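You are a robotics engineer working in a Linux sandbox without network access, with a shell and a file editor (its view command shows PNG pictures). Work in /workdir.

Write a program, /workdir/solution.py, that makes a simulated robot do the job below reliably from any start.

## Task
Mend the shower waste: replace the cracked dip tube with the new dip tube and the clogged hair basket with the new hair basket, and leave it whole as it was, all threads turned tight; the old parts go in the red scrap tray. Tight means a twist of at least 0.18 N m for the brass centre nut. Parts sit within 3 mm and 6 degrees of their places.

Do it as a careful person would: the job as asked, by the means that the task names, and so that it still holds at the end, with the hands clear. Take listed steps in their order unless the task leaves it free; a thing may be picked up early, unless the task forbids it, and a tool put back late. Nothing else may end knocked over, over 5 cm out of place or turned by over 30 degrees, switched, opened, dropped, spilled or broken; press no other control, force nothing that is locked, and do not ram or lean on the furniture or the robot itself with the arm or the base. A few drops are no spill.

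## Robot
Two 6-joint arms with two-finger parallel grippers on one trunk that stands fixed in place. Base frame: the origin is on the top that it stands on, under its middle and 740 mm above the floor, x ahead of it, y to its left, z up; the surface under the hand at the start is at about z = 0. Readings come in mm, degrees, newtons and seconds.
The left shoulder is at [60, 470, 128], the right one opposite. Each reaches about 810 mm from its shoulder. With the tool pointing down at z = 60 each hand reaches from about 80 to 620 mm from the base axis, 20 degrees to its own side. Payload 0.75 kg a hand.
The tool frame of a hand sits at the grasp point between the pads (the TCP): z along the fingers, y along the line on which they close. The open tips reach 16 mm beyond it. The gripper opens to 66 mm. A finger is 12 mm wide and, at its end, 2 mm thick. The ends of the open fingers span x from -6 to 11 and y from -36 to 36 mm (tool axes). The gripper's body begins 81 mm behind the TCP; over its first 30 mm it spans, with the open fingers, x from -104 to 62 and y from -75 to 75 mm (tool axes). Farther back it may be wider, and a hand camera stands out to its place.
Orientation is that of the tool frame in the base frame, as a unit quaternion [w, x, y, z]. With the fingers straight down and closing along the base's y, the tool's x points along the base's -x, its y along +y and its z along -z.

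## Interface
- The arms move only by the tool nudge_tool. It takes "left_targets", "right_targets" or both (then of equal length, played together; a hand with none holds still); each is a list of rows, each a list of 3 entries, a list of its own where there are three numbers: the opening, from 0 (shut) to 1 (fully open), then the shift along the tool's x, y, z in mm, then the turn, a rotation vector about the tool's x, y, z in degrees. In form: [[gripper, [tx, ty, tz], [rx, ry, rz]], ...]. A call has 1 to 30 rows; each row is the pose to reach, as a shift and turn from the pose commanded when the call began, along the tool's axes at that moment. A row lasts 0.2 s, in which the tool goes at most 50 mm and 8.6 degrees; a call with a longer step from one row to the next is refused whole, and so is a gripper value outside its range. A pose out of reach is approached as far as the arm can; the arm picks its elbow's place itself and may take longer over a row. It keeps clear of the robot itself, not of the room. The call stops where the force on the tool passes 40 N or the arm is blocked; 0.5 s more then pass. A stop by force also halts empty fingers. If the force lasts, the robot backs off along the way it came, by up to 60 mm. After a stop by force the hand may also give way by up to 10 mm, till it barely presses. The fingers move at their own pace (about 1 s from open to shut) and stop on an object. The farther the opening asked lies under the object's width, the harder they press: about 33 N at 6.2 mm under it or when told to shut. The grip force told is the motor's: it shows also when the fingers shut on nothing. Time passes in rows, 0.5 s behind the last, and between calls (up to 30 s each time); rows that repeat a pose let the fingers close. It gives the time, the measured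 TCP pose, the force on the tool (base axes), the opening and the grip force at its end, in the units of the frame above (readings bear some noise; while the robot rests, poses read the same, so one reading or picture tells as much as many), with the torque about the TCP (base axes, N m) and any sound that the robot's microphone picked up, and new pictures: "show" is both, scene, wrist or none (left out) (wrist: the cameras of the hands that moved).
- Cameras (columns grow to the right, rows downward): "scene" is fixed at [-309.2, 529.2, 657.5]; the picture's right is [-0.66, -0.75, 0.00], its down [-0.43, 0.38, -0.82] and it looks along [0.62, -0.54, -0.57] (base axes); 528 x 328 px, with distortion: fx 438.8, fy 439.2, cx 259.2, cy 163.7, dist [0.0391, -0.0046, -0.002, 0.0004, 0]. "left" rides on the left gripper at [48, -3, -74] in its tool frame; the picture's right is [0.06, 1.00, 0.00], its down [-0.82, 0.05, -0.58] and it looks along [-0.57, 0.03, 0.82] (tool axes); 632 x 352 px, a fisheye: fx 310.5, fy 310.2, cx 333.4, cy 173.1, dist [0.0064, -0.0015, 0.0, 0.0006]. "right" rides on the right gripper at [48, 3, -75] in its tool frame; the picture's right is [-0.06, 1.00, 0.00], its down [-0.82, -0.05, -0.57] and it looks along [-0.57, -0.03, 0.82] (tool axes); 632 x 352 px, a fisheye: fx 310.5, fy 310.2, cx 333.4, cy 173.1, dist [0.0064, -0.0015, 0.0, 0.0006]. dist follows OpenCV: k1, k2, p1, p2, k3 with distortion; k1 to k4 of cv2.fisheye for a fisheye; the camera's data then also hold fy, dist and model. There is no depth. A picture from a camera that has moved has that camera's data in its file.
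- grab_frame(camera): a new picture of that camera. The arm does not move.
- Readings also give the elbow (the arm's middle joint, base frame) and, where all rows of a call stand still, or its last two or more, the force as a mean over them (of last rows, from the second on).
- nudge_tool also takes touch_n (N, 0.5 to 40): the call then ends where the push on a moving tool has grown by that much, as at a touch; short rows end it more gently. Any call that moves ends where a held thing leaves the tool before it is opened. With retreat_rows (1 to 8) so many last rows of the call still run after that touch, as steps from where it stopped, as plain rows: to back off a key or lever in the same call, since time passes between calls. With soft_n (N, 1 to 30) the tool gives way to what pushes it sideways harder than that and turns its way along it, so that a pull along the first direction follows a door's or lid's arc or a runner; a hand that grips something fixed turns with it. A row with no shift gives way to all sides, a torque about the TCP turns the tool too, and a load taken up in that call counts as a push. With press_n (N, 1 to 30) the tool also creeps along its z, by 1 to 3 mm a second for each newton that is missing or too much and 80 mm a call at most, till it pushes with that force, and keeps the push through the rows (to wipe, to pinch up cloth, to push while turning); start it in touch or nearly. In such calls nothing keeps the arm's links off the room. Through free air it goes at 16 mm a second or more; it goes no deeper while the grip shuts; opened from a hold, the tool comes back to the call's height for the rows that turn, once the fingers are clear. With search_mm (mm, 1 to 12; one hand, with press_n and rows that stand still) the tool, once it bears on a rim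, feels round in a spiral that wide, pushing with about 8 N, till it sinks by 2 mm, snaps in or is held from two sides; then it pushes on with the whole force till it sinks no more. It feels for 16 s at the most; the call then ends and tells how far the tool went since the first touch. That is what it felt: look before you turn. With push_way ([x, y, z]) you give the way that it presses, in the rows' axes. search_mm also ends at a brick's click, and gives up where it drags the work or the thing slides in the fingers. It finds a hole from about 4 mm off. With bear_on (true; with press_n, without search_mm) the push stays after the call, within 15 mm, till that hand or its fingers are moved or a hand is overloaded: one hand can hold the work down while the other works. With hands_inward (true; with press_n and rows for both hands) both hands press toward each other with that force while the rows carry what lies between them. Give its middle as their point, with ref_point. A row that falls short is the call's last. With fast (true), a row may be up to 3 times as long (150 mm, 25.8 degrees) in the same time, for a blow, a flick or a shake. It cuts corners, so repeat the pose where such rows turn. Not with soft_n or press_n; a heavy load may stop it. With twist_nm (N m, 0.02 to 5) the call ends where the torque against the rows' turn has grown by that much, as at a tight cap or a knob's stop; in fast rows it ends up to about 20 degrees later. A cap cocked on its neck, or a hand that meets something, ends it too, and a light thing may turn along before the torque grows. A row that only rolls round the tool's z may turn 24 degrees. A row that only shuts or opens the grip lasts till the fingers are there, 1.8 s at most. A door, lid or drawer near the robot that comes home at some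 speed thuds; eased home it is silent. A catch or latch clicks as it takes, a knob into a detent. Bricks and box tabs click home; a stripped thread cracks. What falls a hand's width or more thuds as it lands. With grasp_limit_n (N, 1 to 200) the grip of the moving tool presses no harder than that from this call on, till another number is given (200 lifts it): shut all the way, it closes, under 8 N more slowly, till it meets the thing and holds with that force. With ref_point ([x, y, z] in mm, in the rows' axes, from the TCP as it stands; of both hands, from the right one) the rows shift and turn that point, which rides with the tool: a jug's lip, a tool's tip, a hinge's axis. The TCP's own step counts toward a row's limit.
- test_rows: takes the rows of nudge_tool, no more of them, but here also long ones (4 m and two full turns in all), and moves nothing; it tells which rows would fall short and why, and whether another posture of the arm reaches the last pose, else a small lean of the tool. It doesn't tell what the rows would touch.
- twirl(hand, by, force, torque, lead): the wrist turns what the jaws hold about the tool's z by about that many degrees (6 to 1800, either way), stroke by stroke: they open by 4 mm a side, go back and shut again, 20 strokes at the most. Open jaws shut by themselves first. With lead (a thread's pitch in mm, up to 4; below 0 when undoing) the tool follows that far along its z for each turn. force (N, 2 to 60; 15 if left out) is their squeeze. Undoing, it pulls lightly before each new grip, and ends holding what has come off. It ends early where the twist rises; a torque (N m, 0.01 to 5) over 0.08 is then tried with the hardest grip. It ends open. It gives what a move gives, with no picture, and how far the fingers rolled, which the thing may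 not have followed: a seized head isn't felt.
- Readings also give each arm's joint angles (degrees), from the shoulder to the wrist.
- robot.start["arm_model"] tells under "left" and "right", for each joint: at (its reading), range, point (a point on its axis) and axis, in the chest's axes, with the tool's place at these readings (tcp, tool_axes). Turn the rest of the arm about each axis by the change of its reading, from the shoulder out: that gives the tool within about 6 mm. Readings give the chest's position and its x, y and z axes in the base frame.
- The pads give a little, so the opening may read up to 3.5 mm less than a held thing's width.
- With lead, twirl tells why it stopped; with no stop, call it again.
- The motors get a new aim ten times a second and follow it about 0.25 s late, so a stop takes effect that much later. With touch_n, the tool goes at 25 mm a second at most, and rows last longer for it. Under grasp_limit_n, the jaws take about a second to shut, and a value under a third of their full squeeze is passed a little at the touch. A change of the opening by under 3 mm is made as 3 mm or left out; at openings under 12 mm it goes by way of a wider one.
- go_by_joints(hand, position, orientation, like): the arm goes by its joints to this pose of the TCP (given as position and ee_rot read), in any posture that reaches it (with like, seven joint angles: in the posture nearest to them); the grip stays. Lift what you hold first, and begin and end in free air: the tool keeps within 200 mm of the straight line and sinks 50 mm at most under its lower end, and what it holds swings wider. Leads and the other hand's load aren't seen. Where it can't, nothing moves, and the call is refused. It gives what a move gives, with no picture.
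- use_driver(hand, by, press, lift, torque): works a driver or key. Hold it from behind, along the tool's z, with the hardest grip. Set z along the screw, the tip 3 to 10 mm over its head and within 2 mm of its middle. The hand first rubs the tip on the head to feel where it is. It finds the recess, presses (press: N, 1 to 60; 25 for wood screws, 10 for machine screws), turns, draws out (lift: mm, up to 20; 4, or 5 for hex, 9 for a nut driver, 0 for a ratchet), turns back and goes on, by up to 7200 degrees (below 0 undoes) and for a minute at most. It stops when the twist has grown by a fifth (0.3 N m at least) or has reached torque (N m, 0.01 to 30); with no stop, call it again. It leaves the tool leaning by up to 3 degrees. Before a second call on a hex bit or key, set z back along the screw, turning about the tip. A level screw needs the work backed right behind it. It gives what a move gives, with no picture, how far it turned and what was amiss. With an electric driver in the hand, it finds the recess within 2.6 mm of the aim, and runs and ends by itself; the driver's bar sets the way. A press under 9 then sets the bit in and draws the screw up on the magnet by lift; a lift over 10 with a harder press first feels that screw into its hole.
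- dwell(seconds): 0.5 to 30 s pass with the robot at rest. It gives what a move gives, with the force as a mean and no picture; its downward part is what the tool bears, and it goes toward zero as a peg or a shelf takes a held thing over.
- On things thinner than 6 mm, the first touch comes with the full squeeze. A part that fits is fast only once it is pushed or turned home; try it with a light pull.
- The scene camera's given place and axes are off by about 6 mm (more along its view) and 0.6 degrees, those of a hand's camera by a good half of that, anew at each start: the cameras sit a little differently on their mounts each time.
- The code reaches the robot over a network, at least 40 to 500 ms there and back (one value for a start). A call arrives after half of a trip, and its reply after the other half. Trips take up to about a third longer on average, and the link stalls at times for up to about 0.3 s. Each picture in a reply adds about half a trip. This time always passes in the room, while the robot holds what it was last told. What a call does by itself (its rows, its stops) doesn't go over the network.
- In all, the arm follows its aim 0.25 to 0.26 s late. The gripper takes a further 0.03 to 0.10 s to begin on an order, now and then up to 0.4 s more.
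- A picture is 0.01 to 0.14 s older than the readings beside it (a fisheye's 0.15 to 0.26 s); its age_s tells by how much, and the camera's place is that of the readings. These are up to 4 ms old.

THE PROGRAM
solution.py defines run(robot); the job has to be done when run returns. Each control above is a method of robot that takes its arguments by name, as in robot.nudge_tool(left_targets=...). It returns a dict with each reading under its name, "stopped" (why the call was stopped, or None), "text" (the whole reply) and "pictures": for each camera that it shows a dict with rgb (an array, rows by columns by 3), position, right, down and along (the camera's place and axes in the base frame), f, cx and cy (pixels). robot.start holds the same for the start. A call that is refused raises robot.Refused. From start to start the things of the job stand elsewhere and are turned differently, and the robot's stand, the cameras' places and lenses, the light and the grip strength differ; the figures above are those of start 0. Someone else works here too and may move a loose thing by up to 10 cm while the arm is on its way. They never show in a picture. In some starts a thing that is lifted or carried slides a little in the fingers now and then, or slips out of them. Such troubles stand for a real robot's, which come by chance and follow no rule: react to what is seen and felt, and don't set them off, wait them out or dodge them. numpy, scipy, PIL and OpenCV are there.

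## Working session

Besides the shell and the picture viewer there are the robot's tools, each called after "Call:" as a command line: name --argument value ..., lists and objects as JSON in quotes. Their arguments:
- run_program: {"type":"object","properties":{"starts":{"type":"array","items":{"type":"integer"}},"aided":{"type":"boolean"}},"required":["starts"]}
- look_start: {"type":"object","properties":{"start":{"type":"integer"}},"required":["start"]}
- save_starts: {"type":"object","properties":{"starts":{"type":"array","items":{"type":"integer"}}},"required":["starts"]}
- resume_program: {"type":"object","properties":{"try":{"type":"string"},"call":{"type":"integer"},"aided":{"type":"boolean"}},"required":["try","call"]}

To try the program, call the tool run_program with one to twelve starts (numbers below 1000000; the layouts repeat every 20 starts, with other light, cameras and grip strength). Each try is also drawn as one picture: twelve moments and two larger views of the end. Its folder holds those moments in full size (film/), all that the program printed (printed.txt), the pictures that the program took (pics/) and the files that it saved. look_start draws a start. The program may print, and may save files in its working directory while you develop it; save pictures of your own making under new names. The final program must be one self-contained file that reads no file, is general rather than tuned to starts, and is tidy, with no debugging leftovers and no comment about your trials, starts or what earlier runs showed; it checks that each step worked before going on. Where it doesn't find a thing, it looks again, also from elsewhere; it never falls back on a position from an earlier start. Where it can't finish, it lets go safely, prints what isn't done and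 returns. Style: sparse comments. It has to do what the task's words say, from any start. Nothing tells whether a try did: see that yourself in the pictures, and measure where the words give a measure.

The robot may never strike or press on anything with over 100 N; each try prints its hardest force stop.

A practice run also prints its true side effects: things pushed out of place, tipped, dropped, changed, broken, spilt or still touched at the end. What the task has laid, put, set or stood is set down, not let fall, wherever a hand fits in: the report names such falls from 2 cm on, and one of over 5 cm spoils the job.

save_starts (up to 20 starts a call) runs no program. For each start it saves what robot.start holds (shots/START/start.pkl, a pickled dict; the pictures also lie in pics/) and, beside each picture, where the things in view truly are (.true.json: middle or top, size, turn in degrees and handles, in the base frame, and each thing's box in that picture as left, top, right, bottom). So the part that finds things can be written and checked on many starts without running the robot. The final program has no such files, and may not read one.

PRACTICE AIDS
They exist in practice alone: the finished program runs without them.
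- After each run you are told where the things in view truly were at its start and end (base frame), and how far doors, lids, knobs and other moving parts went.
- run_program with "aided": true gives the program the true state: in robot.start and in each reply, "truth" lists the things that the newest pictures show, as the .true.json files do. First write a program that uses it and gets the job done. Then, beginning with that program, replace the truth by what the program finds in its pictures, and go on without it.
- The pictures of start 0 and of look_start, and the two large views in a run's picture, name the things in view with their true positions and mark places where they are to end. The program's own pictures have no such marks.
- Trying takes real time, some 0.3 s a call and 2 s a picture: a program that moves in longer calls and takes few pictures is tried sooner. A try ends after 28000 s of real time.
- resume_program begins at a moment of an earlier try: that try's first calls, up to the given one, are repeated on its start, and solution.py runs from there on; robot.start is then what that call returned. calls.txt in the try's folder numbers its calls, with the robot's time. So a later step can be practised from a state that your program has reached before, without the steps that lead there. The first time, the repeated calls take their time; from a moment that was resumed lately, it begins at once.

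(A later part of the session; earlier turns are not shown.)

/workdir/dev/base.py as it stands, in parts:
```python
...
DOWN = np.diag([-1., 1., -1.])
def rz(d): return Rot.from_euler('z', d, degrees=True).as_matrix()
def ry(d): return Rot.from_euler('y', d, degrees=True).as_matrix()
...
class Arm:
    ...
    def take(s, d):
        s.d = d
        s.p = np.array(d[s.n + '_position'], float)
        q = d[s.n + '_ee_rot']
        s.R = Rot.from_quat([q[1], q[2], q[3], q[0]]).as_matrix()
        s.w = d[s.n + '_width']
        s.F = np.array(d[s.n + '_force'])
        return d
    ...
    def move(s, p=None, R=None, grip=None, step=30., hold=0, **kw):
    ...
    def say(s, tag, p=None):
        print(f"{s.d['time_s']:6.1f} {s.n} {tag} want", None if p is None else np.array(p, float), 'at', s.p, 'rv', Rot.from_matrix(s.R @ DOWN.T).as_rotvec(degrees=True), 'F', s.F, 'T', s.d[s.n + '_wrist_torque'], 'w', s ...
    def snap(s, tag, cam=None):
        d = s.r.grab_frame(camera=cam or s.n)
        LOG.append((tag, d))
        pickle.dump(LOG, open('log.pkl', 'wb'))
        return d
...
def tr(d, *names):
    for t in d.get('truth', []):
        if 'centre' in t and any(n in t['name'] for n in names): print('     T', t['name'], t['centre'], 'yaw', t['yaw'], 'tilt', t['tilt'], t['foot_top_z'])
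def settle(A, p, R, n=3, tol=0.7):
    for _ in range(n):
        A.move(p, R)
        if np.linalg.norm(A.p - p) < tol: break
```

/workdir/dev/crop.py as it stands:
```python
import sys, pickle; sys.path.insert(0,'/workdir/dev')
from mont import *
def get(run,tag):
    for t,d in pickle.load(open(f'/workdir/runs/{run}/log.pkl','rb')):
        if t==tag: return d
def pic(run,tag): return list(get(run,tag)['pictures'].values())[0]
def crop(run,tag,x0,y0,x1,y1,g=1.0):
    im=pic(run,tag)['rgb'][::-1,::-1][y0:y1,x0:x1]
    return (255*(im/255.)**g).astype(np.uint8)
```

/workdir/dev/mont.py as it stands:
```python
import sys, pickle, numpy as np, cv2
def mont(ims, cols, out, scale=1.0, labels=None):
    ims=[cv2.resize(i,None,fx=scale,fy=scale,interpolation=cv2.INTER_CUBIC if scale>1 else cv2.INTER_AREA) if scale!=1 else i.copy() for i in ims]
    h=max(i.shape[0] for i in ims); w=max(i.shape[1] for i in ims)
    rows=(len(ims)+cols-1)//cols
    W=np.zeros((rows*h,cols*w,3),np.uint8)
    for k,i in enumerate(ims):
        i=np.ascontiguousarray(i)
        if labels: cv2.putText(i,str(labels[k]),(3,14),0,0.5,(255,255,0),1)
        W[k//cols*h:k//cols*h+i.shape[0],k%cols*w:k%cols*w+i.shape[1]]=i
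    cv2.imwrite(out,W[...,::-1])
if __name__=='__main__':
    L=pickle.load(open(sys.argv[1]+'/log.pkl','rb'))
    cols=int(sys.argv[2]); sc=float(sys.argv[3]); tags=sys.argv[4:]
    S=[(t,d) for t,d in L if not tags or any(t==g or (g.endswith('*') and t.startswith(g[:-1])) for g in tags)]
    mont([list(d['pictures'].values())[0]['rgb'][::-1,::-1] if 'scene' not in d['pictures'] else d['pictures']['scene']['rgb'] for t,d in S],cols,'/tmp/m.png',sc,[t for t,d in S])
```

Call:
run_program --starts '[0]' --aided true

```text
start 0: the program ran to its end; ended at 17 s after 13 calls; force stops 0; side effects: none; picture: runs/005_start0/film.png
truly, at the start (base frame, mm): shower waste body middle [285.0, -32.0, 45.0], turned -95.0 degrees; new dip tube middle [269.0, 302.0, 28.0], turned -171.0 degrees; new hair basket middle [263.0, 166.0, 19.0], turned -88.0 degrees; chrome waste cover middle [275.0, -31.0, 90.0], turned -95.0 degrees; cracked dip tube middle [275.0, -31.0, 42.0], turned -95.0 degrees; red scrap tray top [252.0, -283.0, 4.0], turned -108.0 degrees; waste spares tray middle [275.0, 235.0, 19.0], turned -90.0 degrees; red scrap tray middle [252.0, -283.0, 14.0], turned -108.0 degrees; shower waste leaflet middle [533.0, -51.0, 133.0], turned -90.0 degrees
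truly, at the end (base frame, mm): shower waste body middle [285.0, -32.0, 45.0], turned -95.0 degrees; new dip tube middle [269.0, 302.0, 28.0], turned -171.0 degrees; new hair basket middle [263.0, 166.0, 19.0], turned -88.0 degrees; chrome waste cover middle [275.0, -31.0, 90.0], turned -95.0 degrees; cracked dip tube middle [275.0, -31.0, 42.0], turned -95.0 degrees; clogged hair basket middle [275.0, -31.0, 60.0], turned -95.0 degrees; red scrap tray top [252.0, -283.0, 4.0], turned -108.0 degrees; waste spares tray middle [275.0, 235.0, 19.0], turned -90.0 degrees; shower waste leaflet middle [533.0, -51.0, 133.0], turned -90.0 degrees; red scrap tray middle [252.0, -283.0, 14.0], turned -108.0 degrees
[[ 0.92  0.23  0.33]
 [ 0.4  -0.53 -0.75]
 [ 0.    0.82 -0.57]]
   5.3 left move want [260. 130. 200.] at [260.4 128.8 197.8] rv [   8.17  -36.69 -152.35] F [ 3.3 -4.4  1.5] T [0.14, 0.03, 0.0] w 33.0 0.0 None
   7.4 left move want [232.25  67.   104.12] at [233.3  68.6 112.9] rv [  15.22  -74.17 -140.25] F [ 0.6 -1.5  2.4] T [0.1, 0.07, -0.02] w 33.0 0.1 None
   8.4 left move want [232.25  67.   104.12] at [232.   66.6 103.6] rv [  15.72  -73.43 -140.7 ] F [-0.4 -0.2  3. ] T [0.16, 0.02, -0.02] w 33.0 0.0 None
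   9.4 left move want [232.25  67.   104.12] at [230.7  66.9 102.4] rv [  14.86  -73.02 -140.22] F [-0.6  0.8  0.7] T [-0.13, -0.03, 0.03] w 33.0 0.0 None
[67.4, 0.2, 0.0, 134.4, 4.6, -9.5, -93.7]
  12.2 right move want [233.    -3.49 190.  ] at [232.2  -6.  190.3] rv [ -0.12  -0.35 -39.62] F [-3.9 -7.1 -3.6] T [0.12, -0.04, 0.03] w 66.0 0.0 None
  13.7 left move want [240.44  48.22  89.78] at [237.6  51.8  85. ] rv [  15.05  -72.2  -141.16] F [-1.8  4.2  0.4] T [0.07, 0.08, 0.0] w 33.0 0.0 None
  14.7 left move want [240.44  48.22  89.78] at [240.5  47.   89.9] rv [  15.2   -72.92 -140.51] F [-1.2  2.6  0.7] T [0.04, 0.07, 0.02] w 33.0 0.0 None
  15.7 left move want [240.44  48.22  89.78] at [241.6  46.9  90.4] rv [  15.38  -73.16 -140.49] F [-1.5  0.6  1. ] T [0.1, 0.06, 0.0] w 33.0 0.2 None
```

```bash
cd /workdir; python3 dev/mont.py runs/005_start0 2 1.3 L1 R0 R1 S
```

```text
(no output)
```

View /tmp/m.png

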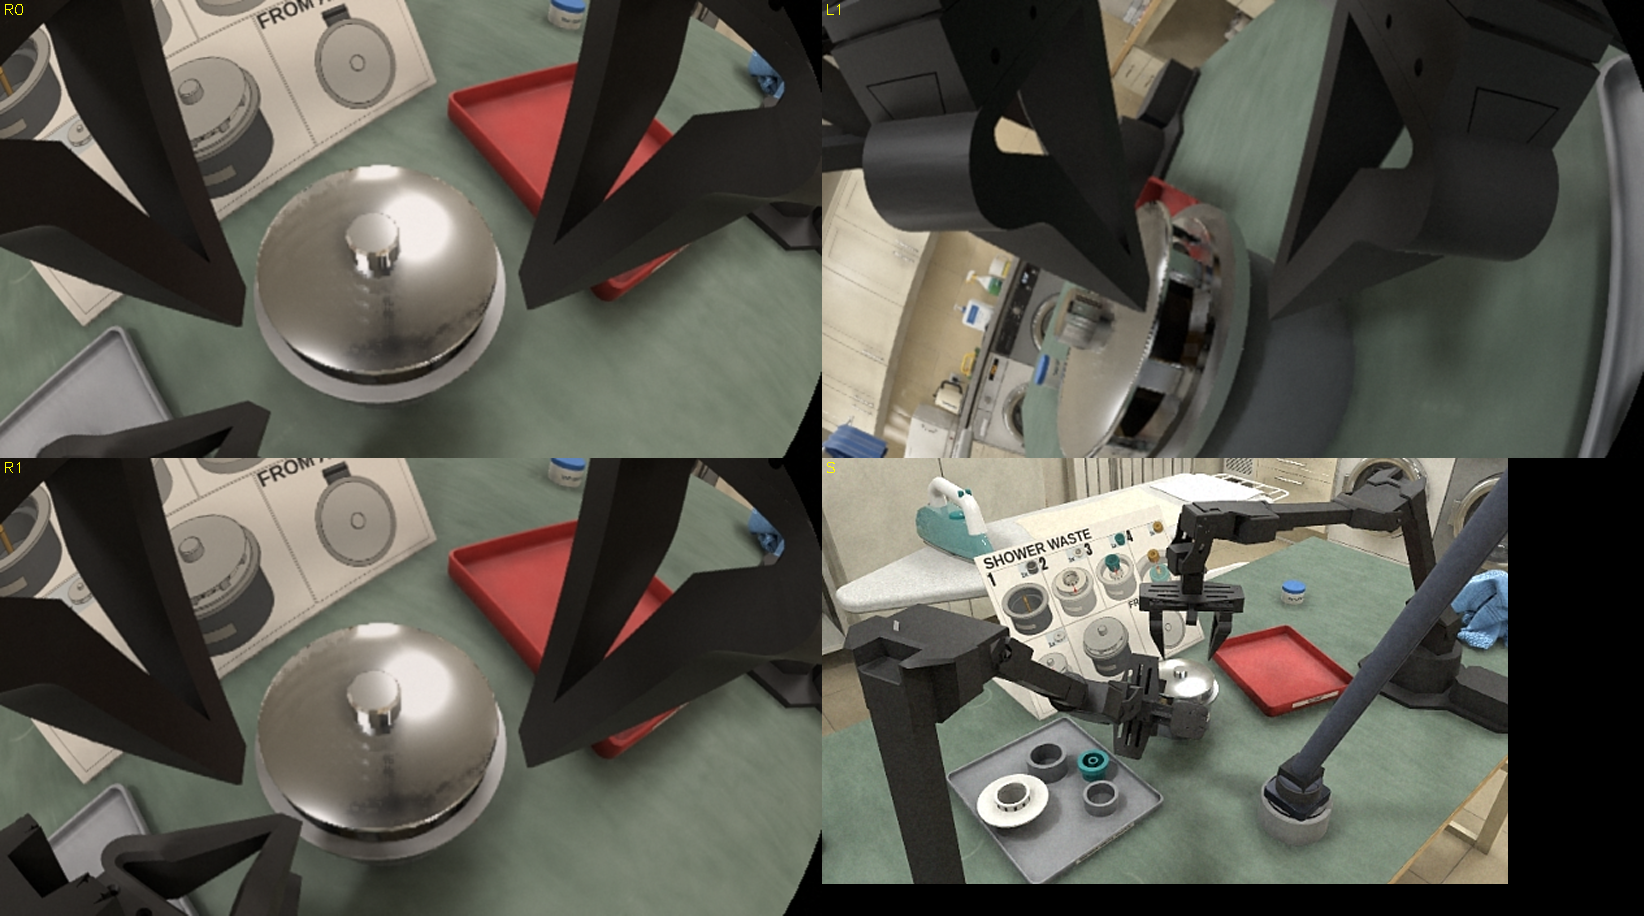

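```bash
cd /workdir; cat >> dev/base.py <<'EOF'
def frame(z, y):
    z = np.array(z, float); z /= np.linalg.norm(z); y = np.array(y, float); y -= z * (y @ z); y /= np.linalg.norm(y)
    return np.c_[np.cross(y, z), y, z]
def rel(A, dp, n=1, hold=1, **kw):
    v = A.R.T @ np.array(dp, float)
    rows = [[A.grip, (v * k / n).tolist(), [0, 0, 0]] for k in range(1, n + 1)]
    d = A.rows(rows + rows[-1:] * hold, **kw); A.say('rel', dp)
    x = [l for l in d['text'].split('\n') if not l.startswith(('time_s', 'left_', 'right_', 'chest', 'left joints', 'right joints'))]
    if x: print('     X', x)
    return d
EOF
cat > dev/e5.py <<'EOF'
def run(robot):
    L, R = Arm(robot, 'left'), Arm(robot, 'right')
    a = np.radians(35); u = np.array([-0.4, 0.917, 0]); up = np.array([0, 0, 1.])
    z = -u * np.cos(a) - up * np.sin(a)
    RL = frame(z, up)
    C = np.array([275, -31, 0.])
    tip = C + u * 61 + up * 72
    L.grip = 0.28
    settle(L, tip - z * (16 + 8), RL); L.snap('L1'); R.snap('R1')
    settle(L, tip - z * (16 + 1), RL); L.snap('L2'); R.snap('R2')
    L.grip = 0; rel(L, [0, 0, 0]); L.snap('L3'); tr(R.snap('R3'), 'cover', 'body')
EOF
cat dev/base.py dev/e5.py > solution.py; tail -4 runs/005_start0/calls.txt
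```

```text
10 15.7 s nudge_tool
11 16.0 s grab_frame
12 16.5 s grab_frame
13 16.9 s grab_frame
```

Call:
resume_program --try "005_start0" --call 10 --aided true

```text
start 0: the program ran to its end; ended at 27 s after 13 calls; force stops 0; side effects: none; picture: runs/006_start0/film.png
truly, at the start (base frame, mm): shower waste body middle [285.0, -32.0, 45.0], turned -95.0 degrees; new dip tube middle [269.0, 302.0, 28.0], turned -171.0 degrees; new hair basket middle [263.0, 166.0, 19.0], turned -88.0 degrees; chrome waste cover middle [275.0, -31.0, 90.0], turned -95.0 degrees; cracked dip tube middle [275.0, -31.0, 42.0], turned -95.0 degrees; red scrap tray top [252.0, -283.0, 4.0], turned -108.0 degrees; waste spares tray middle [275.0, 235.0, 19.0], turned -90.0 degrees; red scrap tray middle [252.0, -283.0, 14.0], turned -108.0 degrees; shower waste leaflet middle [533.0, -51.0, 133.0], turned -90.0 degrees
truly, at the end (base frame, mm): shower waste body middle [286.0, -33.0, 45.0], turned -96.0 degrees; new dip tube middle [269.0, 302.0, 28.0], turned -171.0 degrees; new hair basket middle [263.0, 166.0, 19.0], turned -88.0 degrees; chrome waste cover middle [276.0, -32.0, 90.0], turned -96.0 degrees; cracked dip tube middle [276.0, -32.0, 42.0], turned -96.0 degrees; clogged hair basket middle [276.0, -32.0, 60.0], turned -96.0 degrees; red scrap tray top [252.0, -283.0, 4.0], turned -108.0 degrees; waste spares tray middle [275.0, 235.0, 19.0], turned -90.0 degrees; shower waste leaflet middle [533.0, -51.0, 133.0], turned -90.0 degrees; red scrap tray middle [252.0, -283.0, 14.0], turned -108.0 degrees
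  16.7 left move want [242.74  42.96  85.77] at [242.9  44.6  85.4] rv [  15.54  -73.33 -140.52] F [-0.7  3.5  0.5] T [0.14, 0.08, 0.03] w 17.9 0.2 None
  18.1 left move want [242.74  42.96  85.77] at [244.3  42.1  86.9] rv [  15.37  -73.62 -140.11] F [-1.3  4.  -0.4] T [-0.13, -0.09, -0.02] w 17.9 0.0 None
  19.1 left move want [242.74  42.96  85.77] at [243.   42.3  85.7] rv [  15.02  -72.83 -140.17] F [-1.6  3.2  0.2] T [-0.15, -0.02, -0.03] w 17.9 0.0 None
  21.2 left move want [245.03  37.71  81.75] at [243.2  38.8  80.7] rv [  15.25  -72.99 -141.12] F [-2.4  3.8  1.5] T [0.11, 0.06, 0.02] w 17.9 0.1 None
  22.2 left move want [245.03  37.71  81.75] at [244.2  37.2  81.7] rv [  15.23  -73.21 -140.75] F [-1.1  4.3  1.9] T [0.1, 0.04, -0.02] w 17.9 0.1 None
  23.2 left move want [245.03  37.71  81.75] at [245.2  36.5  82.5] rv [  15.04  -73.43 -140.4 ] F [-2.3  3.4  0.7] T [-0.12, -0.02, 0.02] w 17.9 0.0 None
  25.6 left rel want [0. 0. 0.] at [246.5  36.9  82.6] rv [  15.34  -73.14 -139.98] F [-0.5  3.6  0.7] T [-0.02, -0.06, -0.03] w 0.0 25.8 None
     T shower waste body [286.0, -33.0, 45.0] yaw -96.0 tilt 0 [0.0, 89.0]
     T chrome waste cover [276.0, -32.0, 90.0] yaw -96.0 tilt 0 [67.0, 112.0]
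```

```bash
cd /workdir; python3 -c "
import sys; sys.path.insert(0,'dev')
from crop import *
r='006_start0'
mont([crop(r,t,170,110,430,330,.7) for t in ('L1','L2','L3')]+[crop(r,t,130,130,390,350,.7) for t in ('R1','R2','R3')],3,'/tmp/m.png',2.2)
"
```

```text
(no output)
```

View /tmp/m.png

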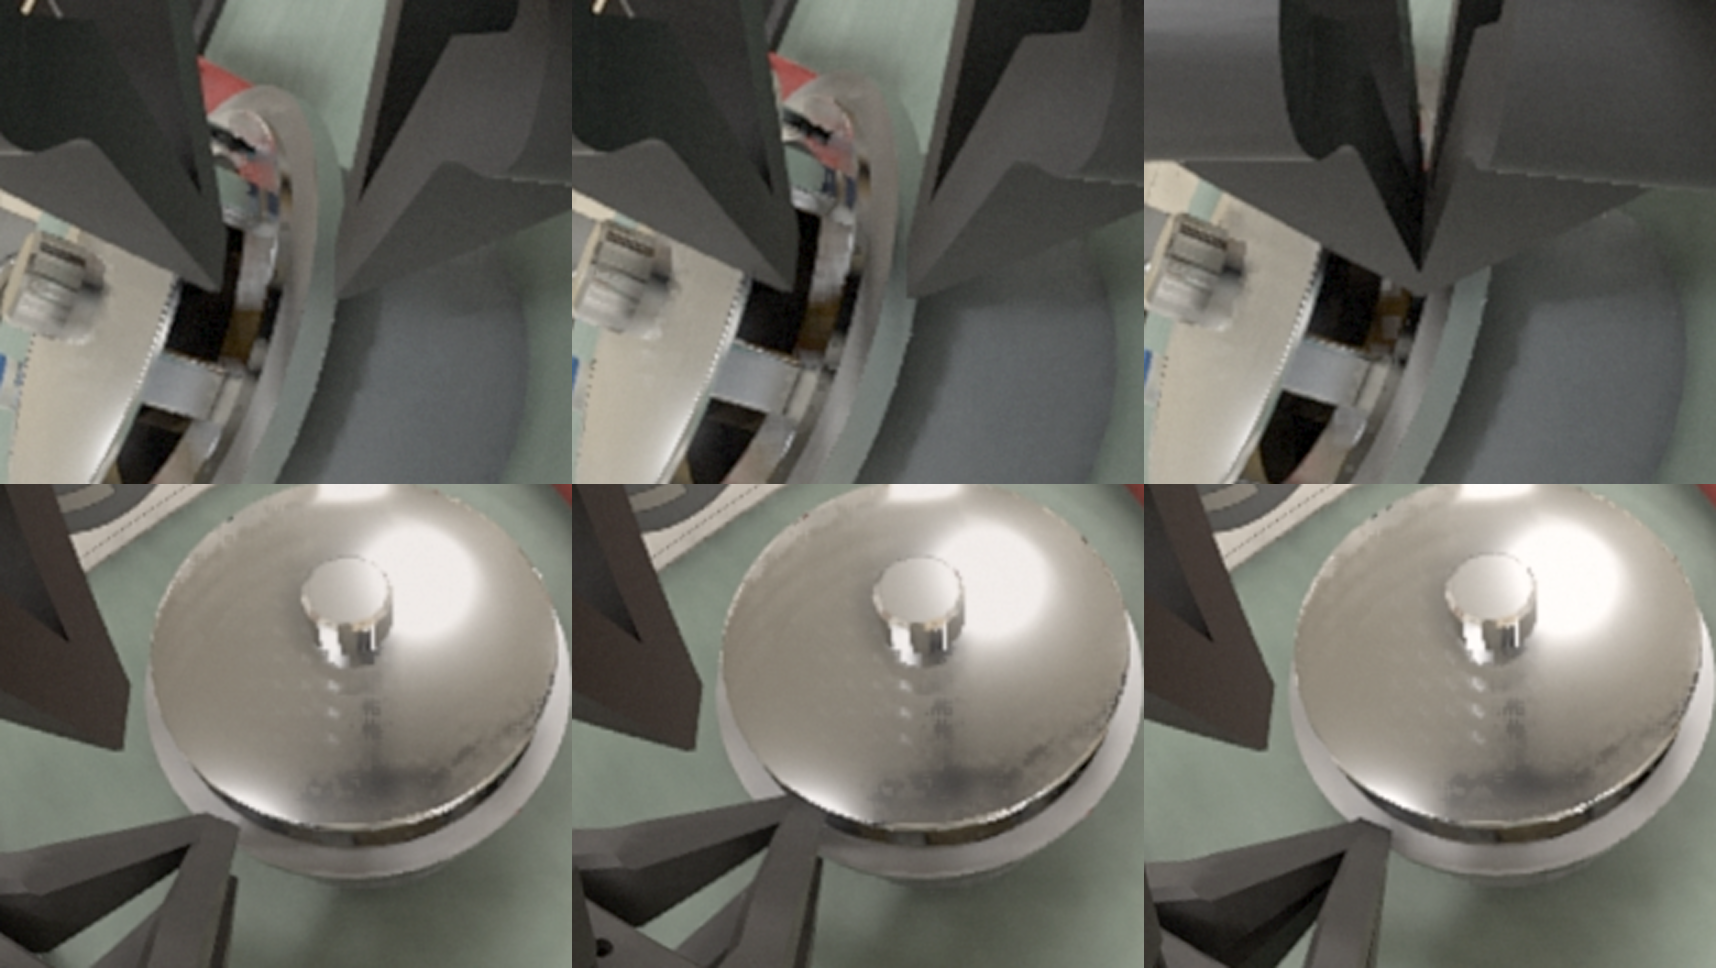

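```bash
cd /workdir; cat > dev/e6.py <<'EOF'
def run(robot):
    L, R = Arm(robot, 'left'), Arm(robot, 'right')
    L.grip = 0
    RR = rz(20) @ DOWN
    R.move([277, -37, 150], RR); settle(R, [278, -38, 118], RR); R.snap('R0')
    for k in range(4):
        rel(L, [0, 0, -3.5]); tr(L.snap('L%d' % k), 'cover', 'body')
    R.grip = 0; rel(R, [0, 0, 0]); R.snap('R1')
    for k in range(10):
        rel(R, [0, 0, 4]); L.take(R.d); L.say('hold'); tr(L.snap('P%d' % k), 'cover', 'body')
EOF
cat dev/base.py dev/e6.py > solution.py; tail -4 runs/006_start0/calls.txt
```

```text
20 24.0 s grab_frame
21 25.6 s nudge_tool
22 25.9 s grab_frame
23 26.3 s grab_frame
```

Call:
resume_program --try "006_start0" --call 21 --aided true

```text
start 0: the program ran to its end; ended at 58 s after 35 calls; force stops 0; side effects: sw body is still touched; sw cover is still touched; picture: runs/007_start0/film.png
truly, at the start (base frame, mm): shower waste body middle [285.0, -32.0, 45.0], turned -95.0 degrees; new dip tube middle [269.0, 302.0, 28.0], turned -171.0 degrees; new hair basket middle [263.0, 166.0, 19.0], turned -88.0 degrees; chrome waste cover middle [275.0, -31.0, 90.0], turned -95.0 degrees; cracked dip tube middle [275.0, -31.0, 42.0], turned -95.0 degrees; red scrap tray top [252.0, -283.0, 4.0], turned -108.0 degrees; waste spares tray middle [275.0, 235.0, 19.0], turned -90.0 degrees; red scrap tray middle [252.0, -283.0, 14.0], turned -108.0 degrees; shower waste leaflet middle [533.0, -51.0, 133.0], turned -90.0 degrees
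truly, at the end (base frame, mm): shower waste body middle [281.0, -40.0, 45.0], turned -96.0 degrees; new dip tube middle [269.0, 302.0, 28.0], turned -171.0 degrees; new hair basket middle [263.0, 166.0, 19.0], turned -88.0 degrees; brass centre nut middle [271.0, -39.0, 83.0], turned -96.0 degrees; chrome waste cover middle [273.0, -33.0, 120.0], turned -96.0 degrees; cracked dip tube middle [271.0, -39.0, 42.0], turned -96.0 degrees; clogged hair basket middle [271.0, -39.0, 60.0], turned -96.0 degrees; red scrap tray top [252.0, -283.0, 4.0], turned -108.0 degrees; waste spares tray middle [275.0, 235.0, 19.0], turned -90.0 degrees; shower waste leaflet middle [533.0, -51.0, 133.0], turned -90.0 degrees; red scrap tray middle [252.0, -283.0, 14.0], turned -108.0 degrees
1 -3.7] T [0.0, -0.07, -0.03] w 22.6 33.5 None
     X ['heard: pop']
  48.6 left hold want None at [248.1  31.6  78.2] rv [  16.03  -75.29 -139.57] F [-0.6  0.7  6.4] T [-0.04, -0.04, -0.01] w 0.0 26.0 None
     T shower waste body [281.0, -40.0, 45.0] yaw -96.0 tilt 0 [0.0, 89.0]
     T chrome waste cover [273.0, -33.0, 101.0] yaw -96.0 tilt 1 [77.0, 125.0]
  50.3 right rel want [0. 0. 4.] at [276.9 -40.3 133.6] rv [-0.81  0.35 19.81] F [ 0.3  0.4 -4.1] T [0.14, -0.13, -0.04] w 22.6 33.1 None
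  50.3 left hold want None at [248.1  31.6  78.2] rv [  16.03  -75.29 -139.57] F [-1.1 -0.1  7. ] T [-0.03, -0.07, -0.02] w 0.0 25.8 None
     T shower waste body [281.0, -40.0, 45.0] yaw -96.0 tilt 0 [0.0, 89.0]
     T chrome waste cover [273.0, -33.0, 104.0] yaw -96.0 tilt 1 [81.0, 128.0]
  52.0 right rel want [0. 0. 4.] at [276.9 -39.7 138.8] rv [-0.69  0.35 19.81] F [-0.1  0.5 -4.1] T [0.14, -0.07, -0.03] w 22.6 33.1 None
  52.0 left hold want None at [248.2  31.6  78.2] rv [  16.03  -75.29 -139.57] F [0.2 0.9 6.4] T [-0.04, -0.07, 0.0] w 0.0 25.4 None
     T shower waste body [281.0, -40.0, 45.0] yaw -96.0 tilt 0 [0.0, 89.0]
     T chrome waste cover [274.0, -32.0, 109.0] yaw -96.0 tilt 1 [86.0, 133.0]
  53.7 right rel want [0. 0. 4.] at [276.8 -40.3 141.6] rv [-0.81  0.46 19.81] F [ 0.8  0.5 -3.5] T [0.12, -0.09, 0.04] w 22.6 32.9 None
  53.7 left hold want None at [248.2  31.6  78.2] rv [  16.03  -75.29 -139.57] F [-0.8  0.5  6.7] T [-0.06, -0.1, 0.01] w 0.0 26.0 None
     T shower waste body [281.0, -40.0, 45.0] yaw -96.0 tilt 0 [0.0, 89.0]
     T chrome waste cover [273.0, -32.0, 112.0] yaw -96.0 tilt 1 [89.0, 136.0]
  55.4 right rel want [0. 0. 4.] at [276.5 -40.6 145.6] rv [-0.81  0.46 19.81] F [ 0.1  0.5 -3.9] T [0.1, -0.08, 0.01] w 22.6 33.3 None
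  55.4 left hold want None at [248.3  31.6  78.2] rv [  16.03  -75.29 -139.57] F [-0.9  0.1  6. ] T [-0.05, -0.08, -0.04] w 0.0 25.5 None
     T shower waste body [281.0, -40.0, 45.0] yaw -96.0 tilt 0 [0.0, 89.0]
     T chrome waste cover [273.0, -33.0, 116.0] yaw -96.0 tilt 1 [93.0, 140.0]
  57.0 right rel want [0. 0. 4.] at [276.4 -40.8 149.6] rv [-0.81  0.46 19.81] F [ 0.1  0.9 -3.8] T [0.13, -0.09, 0.01] w 22.6 33.0 None
  57.0 left hold want None at [248.3  31.6  78.2] rv [  16.03  -75.29 -139.57] F [-0.2  0.   6.1] T [-0.05, -0.07, -0.01] w 0.0 25.6 None
     T shower waste body [281.0, -40.0, 45.0] yaw -96.0 tilt 0 [0.0, 89.0]
     T chrome waste cover [273.0, -33.0, 120.0] yaw -96.0 tilt 1 [97.0, 143.0]
```

```bash
cd /workdir; cut -c1-170 runs/007_start0/printed.txt | head -30; python3 -c "
import sys; sys.path.insert(0,'dev')
from crop import *
r='007_start0'
mont([crop(r,t,170,110,430,330,.7) for t in ('R1','L3','P3','P5','P7','P9')],3,'/tmp/m.png',2)
"
```

```text
  28.2 right move want [277. -37. 150.] at [276.1 -34.  141.8] rv [-0.81  0.46 19.45] F [3.7 7.  1.2] T [-0.02, 0.08, -0.03] w 66.0 0.0 None
  29.2 right move want [278. -38. 118.] at [280.  -38.8 118.7] rv [ 0.    0.12 20.15] F [4.1 7.7 0.7] T [-0.11, 0.04, -0.06] w 66.0 0.1 None
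  30.2 right move want [278. -38. 118.] at [280.  -38.9 118.8] rv [ 0.12  0.   20.04] F [ 3.3  7.7 -0.1] T [-0.12, 0.04, -0.02] w 66.0 0.0 None
  31.2 right move want [278. -38. 118.] at [278.2 -37.7 118.5] rv [ 0.23 -0.12 20.04] F [4.  7.6 1. ] T [-0.15, 0.05, 0.03] w 66.0 0.1 None
  32.9 left rel want [ 0.   0.  -3.5] at [247.   35.3  81.1] rv [  15.34  -73.32 -140.02] F [-0.4  0.3  1.4] T [0.11, 0.07, 0.05] w 0.0 26.0 None
     T shower waste body [286.0, -33.0, 45.0] yaw -96.0 tilt 0 [0.0, 89.0]
     T chrome waste cover [276.0, -32.0, 90.0] yaw -96.0 tilt 0 [67.0, 112.0]
  34.6 left rel want [ 0.   0.  -3.5] at [247.7  34.5  79.7] rv [  15.51  -73.69 -139.79] F [-0.7  1.2  2.4] T [0.12, 0.04, 0.0] w 0.0 25.4 None
     T shower waste body [286.0, -33.0, 45.0] yaw -96.0 tilt 0 [0.0, 89.0]
     T chrome waste cover [276.0, -32.0, 90.0] yaw -96.0 tilt 0 [67.0, 112.0]
  36.3 left rel want [ 0.   0.  -3.5] at [248.3  33.6  78.5] rv [  15.68  -74.19 -139.65] F [-0.8 -0.1  4.3] T [0.11, 0.02, 0.01] w 0.0 25.7 None
     T shower waste body [286.0, -33.0, 45.0] yaw -96.0 tilt 0 [0.0, 89.0]
     T chrome waste cover [276.0, -32.0, 90.0] yaw -96.0 tilt 0 [67.0, 112.0]
  38.0 left rel want [ 0.   0.  -3.5] at [248.4  32.6  78.4] rv [  16.03  -74.79 -139.7 ] F [-2.6  4.5  9.4] T [0.09, -0.01, 0.0] w 0.0 25.9 None
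     T shower waste body [286.0, -33.0, 45.0] yaw -96.0 tilt 0 [0.0, 89.0]
     T chrome waste cover [276.0, -32.0, 90.0] yaw -96.0 tilt 0 [67.0, 112.0]
  40.2 right rel want [0. 0. 0.] at [279.  -40.5 119. ] rv [-0.12  0.   19.58] F [2.9 2.3 0. ] T [-0.1, 0.04, -0.02] w 22.9 33.3 None
  41.9 right rel want [0. 0. 4.] at [279.  -40.5 119. ] rv [-0.12  0.   19.58] F [ 0.8 -1.3 -6.1] T [0.24, -0.06, -0.05] w 22.9 32.9 None
  41.9 left hold want None at [248.3  32.6  78.4] rv [  16.02  -75.11 -139.53] F [-0.8  3.1  7.5] T [0.08, -0.01, 0.03] w 0.0 25.8 None
     T shower waste body [286.0, -33.0, 45.0] yaw -96.0 tilt 0 [0.0, 89.0]
     T chrome waste cover [276.0, -32.0, 90.0] yaw -96.0 tilt 0 [67.0, 112.0]
  43.6 right rel want [0. 0. 4.] at [277.9 -42.1 119. ] rv [-0.58  0.35 19.34] F [ -0.9  -3.3 -11.3] T [0.21, -0.1, -0.1] w 22.6 32.9 None
  43.6 left hold want None at [247.8  32.   78.2] rv [  15.89  -75.22 -139.74] F [-1.1 -0.2  6.6] T [-0.01, -0.02, -0.03] w 0.0 25.6 None
     T shower waste body [285.0, -35.0, 45.0] yaw -96.0 tilt 0 [0.0, 89.0]
     T chrome waste cover [274.0, -34.0, 90.0] yaw -96.0 tilt 0 [67.0, 112.0]
  45.3 right rel want [0. 0. 4.] at [276.  -43.5 119.6] rv [-1.15  0.81 19.34] F [ -1.6  -5.7 -14. ] T [0.16, -0.08, -0.1] w 22.6 32.9 None
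  45.3 left hold want None at [246.8  31.4  78.4] rv [  15.88  -75.35 -139.68] F [-1.2  0.1  6. ] T [-0.02, -0.08, -0.03] w 0.0 25.5 None
     T shower waste body [283.0, -37.0, 45.0] yaw -97.0 tilt 0 [0.0, 90.0]
     T chrome waste cover [272.0, -36.0, 90.0] yaw -97.0 tilt 0 [67.0, 113.0]
  46.9 right rel want [0. 0. 4.] at [274.5 -44.5 120.1] rv [-1.61  1.15 19.47] F [ -2.3  -6.4 -16.7] T [-0.02, -0.1, -0.03] w 22.6 32.8 None
```

View /tmp/m.png

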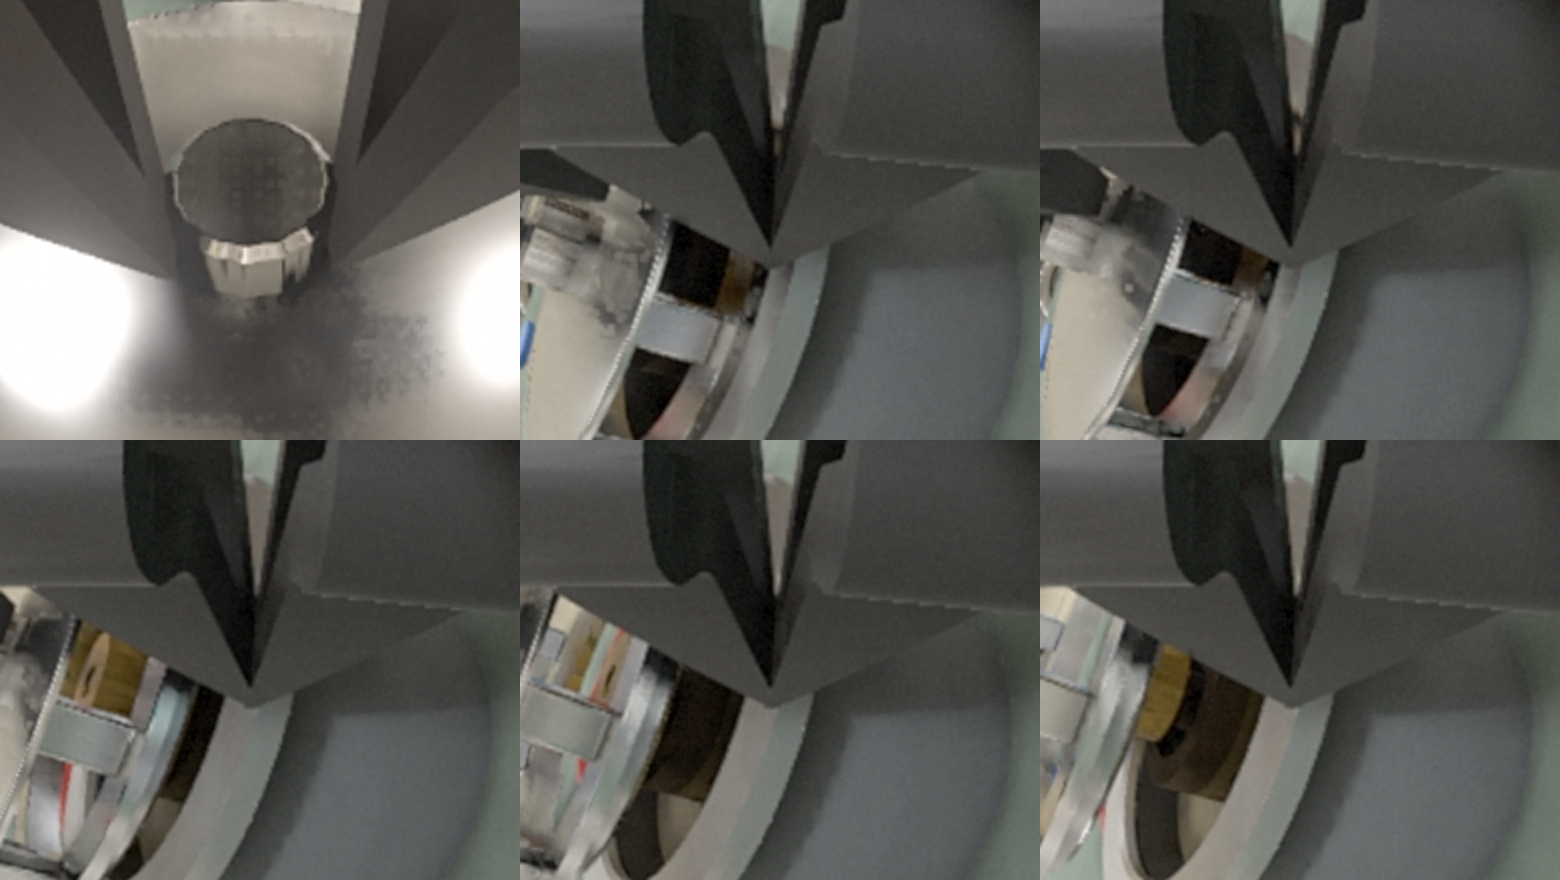

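```bash
cd /workdir; cat > dev/e7.py <<'EOF'
def run(robot):
    L, R = Arm(robot, 'left'), Arm(robot, 'right')
    L.grip = 0; R.grip = 0
    RR = rz(20) @ DOWN
    rel(L, [0, 0, 20]); rel(L, [-15, 35, 30], 2)
    rel(R, [0, 0, 40], 2); L.snap('under'); R.snap('held')
    R.move([130, -100, 190], RR); R.move([130, -100, 80], RR); R.snap('held2')
    tr(rel(R, [0, 0, -45], 5, touch_n=6), 'cover'); tr(R.snap('down'), 'cover')
    R.grip = 1; rel(R, [0, 0, 0]); R.snap('let'); rel(R, [0, 0, 60], 2); tr(R.snap('cover0'), 'cover')
    R.move([80, -100, 130], DOWN); R.snap('cover1')
    L.move([250, 200, 200], L.R, grip=1)
    C = np.array([271, -39, 0.])
    R.move([120, -39, 170], DOWN)
    R.move(C + [-110, 0, 130], ry(-20) @ DOWN); R.snap('in0')
    R.move(C + [-50, 0, 150], DOWN); R.snap('in1')
    R.move(C + [-20, 0, 160], DOWN); R.snap('in2')
    R.move(C + [0, 0, 125], DOWN); R.snap('in3')
    R.move(C + [10, 0, 150], ry(20) @ DOWN); d = R.snap('in4'); print(d['truth'])
EOF
cat dev/base.py dev/e7.py > solution.py; tail -2 runs/007_start0/calls.txt
```

```text
55 57.0 s nudge_tool
56 57.3 s grab_frame
```

Call:
resume_program --try "007_start0" --call 55 --aided true

```text
start 0: the program ran to its end; ended at 88 s after 28 calls; force stops 0; side effects: none; picture: runs/008_start0/film.png
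truly, at the start (base frame, mm): shower waste body middle [285.0, -32.0, 45.0], turned -95.0 degrees; new dip tube middle [269.0, 302.0, 28.0], turned -171.0 degrees; new hair basket middle [263.0, 166.0, 19.0], turned -88.0 degrees; chrome waste cover middle [275.0, -31.0, 90.0], turned -95.0 degrees; cracked dip tube middle [275.0, -31.0, 42.0], turned -95.0 degrees; red scrap tray top [252.0, -283.0, 4.0], turned -108.0 degrees; waste spares tray middle [275.0, 235.0, 19.0], turned -90.0 degrees; red scrap tray middle [252.0, -283.0, 14.0], turned -108.0 degrees; shower waste leaflet middle [533.0, -51.0, 133.0], turned -90.0 degrees
truly, at the end (base frame, mm): shower waste body middle [281.0, -40.0, 45.0], turned -96.0 degrees; new dip tube middle [269.0, 302.0, 28.0], turned -171.0 degrees; new hair basket middle [263.0, 166.0, 19.0], turned -88.0 degrees; brass centre nut middle [271.0, -39.0, 83.0], turned -96.0 degrees; chrome waste cover middle [124.0, -88.0, 23.0], turned -96.0 degrees; cracked dip tube middle [271.0, -39.0, 42.0], turned -96.0 degrees; clogged hair basket middle [271.0, -39.0, 60.0], turned -96.0 degrees; red scrap tray top [252.0, -283.0, 4.0], turned -108.0 degrees; waste spares tray middle [275.0, 235.0, 19.0], turned -90.0 degrees; shower waste leaflet middle [533.0, -51.0, 133.0], turned -90.0 degrees; red scrap tray middle [252.0, -283.0, 14.0], turned -108.0 degrees
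30.] at [161.  -37.2 135.4] rv [  0.46 -19.34   0.12] F [1.2 1.2 3.1] T [-0.12, 0.06, -0.07] w 66.0 0.0 None
  82.5 right move want [221. -39. 150.] at [221.7 -40.6 143.9] rv [-0.46 -0.69  0.  ] F [-2.2 -6.  -1.6] T [0.08, -0.07, -0.01] w 66.0 0.0 None
  84.2 right move want [251. -39. 160.] at [250.6 -39.2 159.3] rv [-0.23  0.34 -0.23] F [-3.4 -5.4 -2.3] T [0.09, -0.1, -0.03] w 66.0 0.1 None
  85.9 right move want [271. -39. 125.] at [270.6 -36.1 131.2] rv [0.57 0.11 0.11] F [0.8 1.4 1.8] T [-0.12, 0.05, 0.0] w 66.0 0.1 None
  87.8 right move want [281. -39. 150.] at [280.1 -40.4 144.9] rv [-0.46 19.7  -0.35] F [-5.3 -7.  -2.3] T [0.06, -0.11, -0.07] w 66.0 0.0 None
[{'name': 'shower waste body', 'centre': [281.0, -40.0, 45.0], 'size': [132.0, 153.0, 89.0], 'yaw': -96.0, 'tilt': 0, 'foot_top_z': [0.0, 89.0]}, {'name': 'new dip tube', 'centre': [269.0, 302.0, 28.0], 'size': [99.0, 99.0, 48.0], 'yaw': -171.0, 'tilt': 0, 'foot_top_z': [4.0, 52.0]}, {'name': 'new hair basket', 'centre': [263.0, 166.0, 19.0], 'size': [49.0, 49.0, 30.0], 'yaw': -88.0, 'tilt': 0, 'foot_top_z': [4.0, 34.0]}, {'name': 'brass centre nut', 'centre': [271.0, -39.0, 83.0], 'size': [27.0, 27.0, 14.0], 'yaw': -96.0, 'tilt': 0, 'foot_top_z': [76.0, 90.0]}, {'name': 'chrome waste cover', 'centre': [124.0, -88.0, 23.0], 'size': [116.0, 116.0, 45.0], 'yaw': -96.0, 'tilt': 0, 'foot_top_z': [0.0, 45.0]}, {'name': 'cracked dip tube', 'centre': [271.0, -39.0, 42.0], 'size': [99.0, 99.0, 48.0], 'yaw': -96.0, 'tilt': 0, 'foot_top_z': [18.0, 66.0]}, {'name': 'clogged hair basket', 'centre': [271.0, -39.0, 60.0], 'size': [49.0, 49.0, 30.0], 'yaw': -96.0, 'tilt': 0, 'foot_top_z': [45.0, 75.0]}, {'name': 'red scrap tray', 'top': [252.0, -283.0, 4.0], 'size': [188.0, 228.0], 'yaw': -108.0}, {'name': 'waste spares tray',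 'centre': [275.0, 235.0, 19.0], 'size': [228.0, 268.0, 38.0], 'yaw': -90.0, 'tilt': 0, 'foot_top_z': [0.0, 38.0]}, {'name': 'shower waste leaflet', 'centre': [533.0, -51.0, 133.0], 'size': [420.0, 193.0, 265.0], 'yaw': -90.0, 'tilt': 0, 'foot_top_z': [0.0, 265.0]}, {'name': 'red scrap tray', 'centre': [252.0, -283.0, 14.0], 'size': [200.0, 240.0, 28.0], 'yaw': -108.0, 'tilt': 0, 'foot_top_z': [0.0, 28.0]}, {'name': 'thread tape reel', 'centre': [412.0, 557.0, 23.0], 'size': [54.0, 51.0, 15.0], 'yaw': -90.0, 'tilt': 0, 'foot_top_z': [15.0, 30.0]}, {'name': 'thread tape reel', 'centre': [410.0, 560.0, 8.0], 'size': [54.0, 51.0, 15.0], 'yaw': -90.0, 'tilt': 0, 'foot_top_z': [0.0, 15.0]}]
```

```bash
cd /workdir; cut -c1-170 runs/008_start0/printed.txt | head -14; python3 -c "
import sys; sys.path.insert(0,'dev')
from crop import *
r='008_start0'
mont([crop(r,t,140,60,460,352,.7) for t in ('under','cover1','in0','in1','in3','in4')],3,'/tmp/m.png',2)
"
```

```text
  58.2 left rel want [ 0.  0. 20.] at [246.2  38.   79.8] rv [  14.86  -72.06 -140.72] F [ 1.4 -0.1 -4.4] T [-0.08, -0.08, -0.01] w 0.0 25.2 None
  59.6 left rel want [-15.  35.  30.] at [233.1  69.4 115.7] rv [  15.18  -73.33 -140.03] F [ 1.8 -4.8 -2.2] T [-0.1, -0.09, -0.02] w 0.0 25.6 None
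  61.1 right rel want [ 0.  0. 40.] at [275.6 -39.9 190.8] rv [-0.69  0.35 19.92] F [-0.2 -0.6 -3.4] T [0.11, -0.05, -0.02] w 22.6 33.3 None
  64.0 right move want [ 130. -100.  190.] at [129.9 -98.6 195.3] rv [ 0.46 -0.69 20.15] F [0.9 6.  1. ] T [-0.11, 0.05, 0.02] w 22.6 33.4 None
  65.6 right move want [ 130. -100.   80.] at [128.  -98.   88.5] rv [ 1.38 -0.69 20.15] F [0.1 0.9 1.6] T [-0.1, -0.04, 0.04] w 22.6 33.2 None
  68.8 right rel want [  0.   0. -45.] at [129.9 -96.3  51.4] rv [ 1.73 -0.69 20.17] F [ 1.3  1.  -1.4] T [0.21, 0.01, 0.02] w 22.9 33.2 stopped in row 6 (right hand): th
     X ["stopped in row 6 (right hand): the force on the tool changed by as much as was asked; the commanded pose now lies on the row's line, as far along as the tool got
     T chrome waste cover [124.0, -88.0, 23.0] yaw -96.0 tilt 0 [0.0, 45.0]
     T chrome waste cover [124.0, -88.0, 23.0] yaw -96.0 tilt 0 [0.0, 45.0]
  71.1 right rel want [0. 0. 0.] at [129.9 -96.6  51.6] rv [ 1.61 -0.69 20.15] F [ 0.1  0.  -1.2] T [0.17, -0.01, -0.01] w 66.0 0.1 None
  73.0 right rel want [ 0.  0. 60.] at [129.9 -99.4 105.8] rv [ 0.58 -0.46 20.04] F [ 1.2  0.  -3.4] T [0.16, -0.01, 0.0] w 66.0 0.0 None
     T chrome waste cover [124.0, -88.0, 23.0] yaw -96.0 tilt 0 [0.0, 45.0]
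  74.9 right move want [  80. -100.  130.] at [  81.  -100.1  128.6] rv [ 0.11 -0.23  0.11] F [ 0.4  0.1 -3.4] T [0.15, -0.07, 0.03] w 66.0 0.1 None
  77.8 left move want [250. 200. 200.] at [248.9 197.6 201.4] rv [  14.85  -73.74 -139.58] F [ 2.5 -2.4  1.1] T [-0.05, -0.04, 0.05] w 66.0 0.0 None
```

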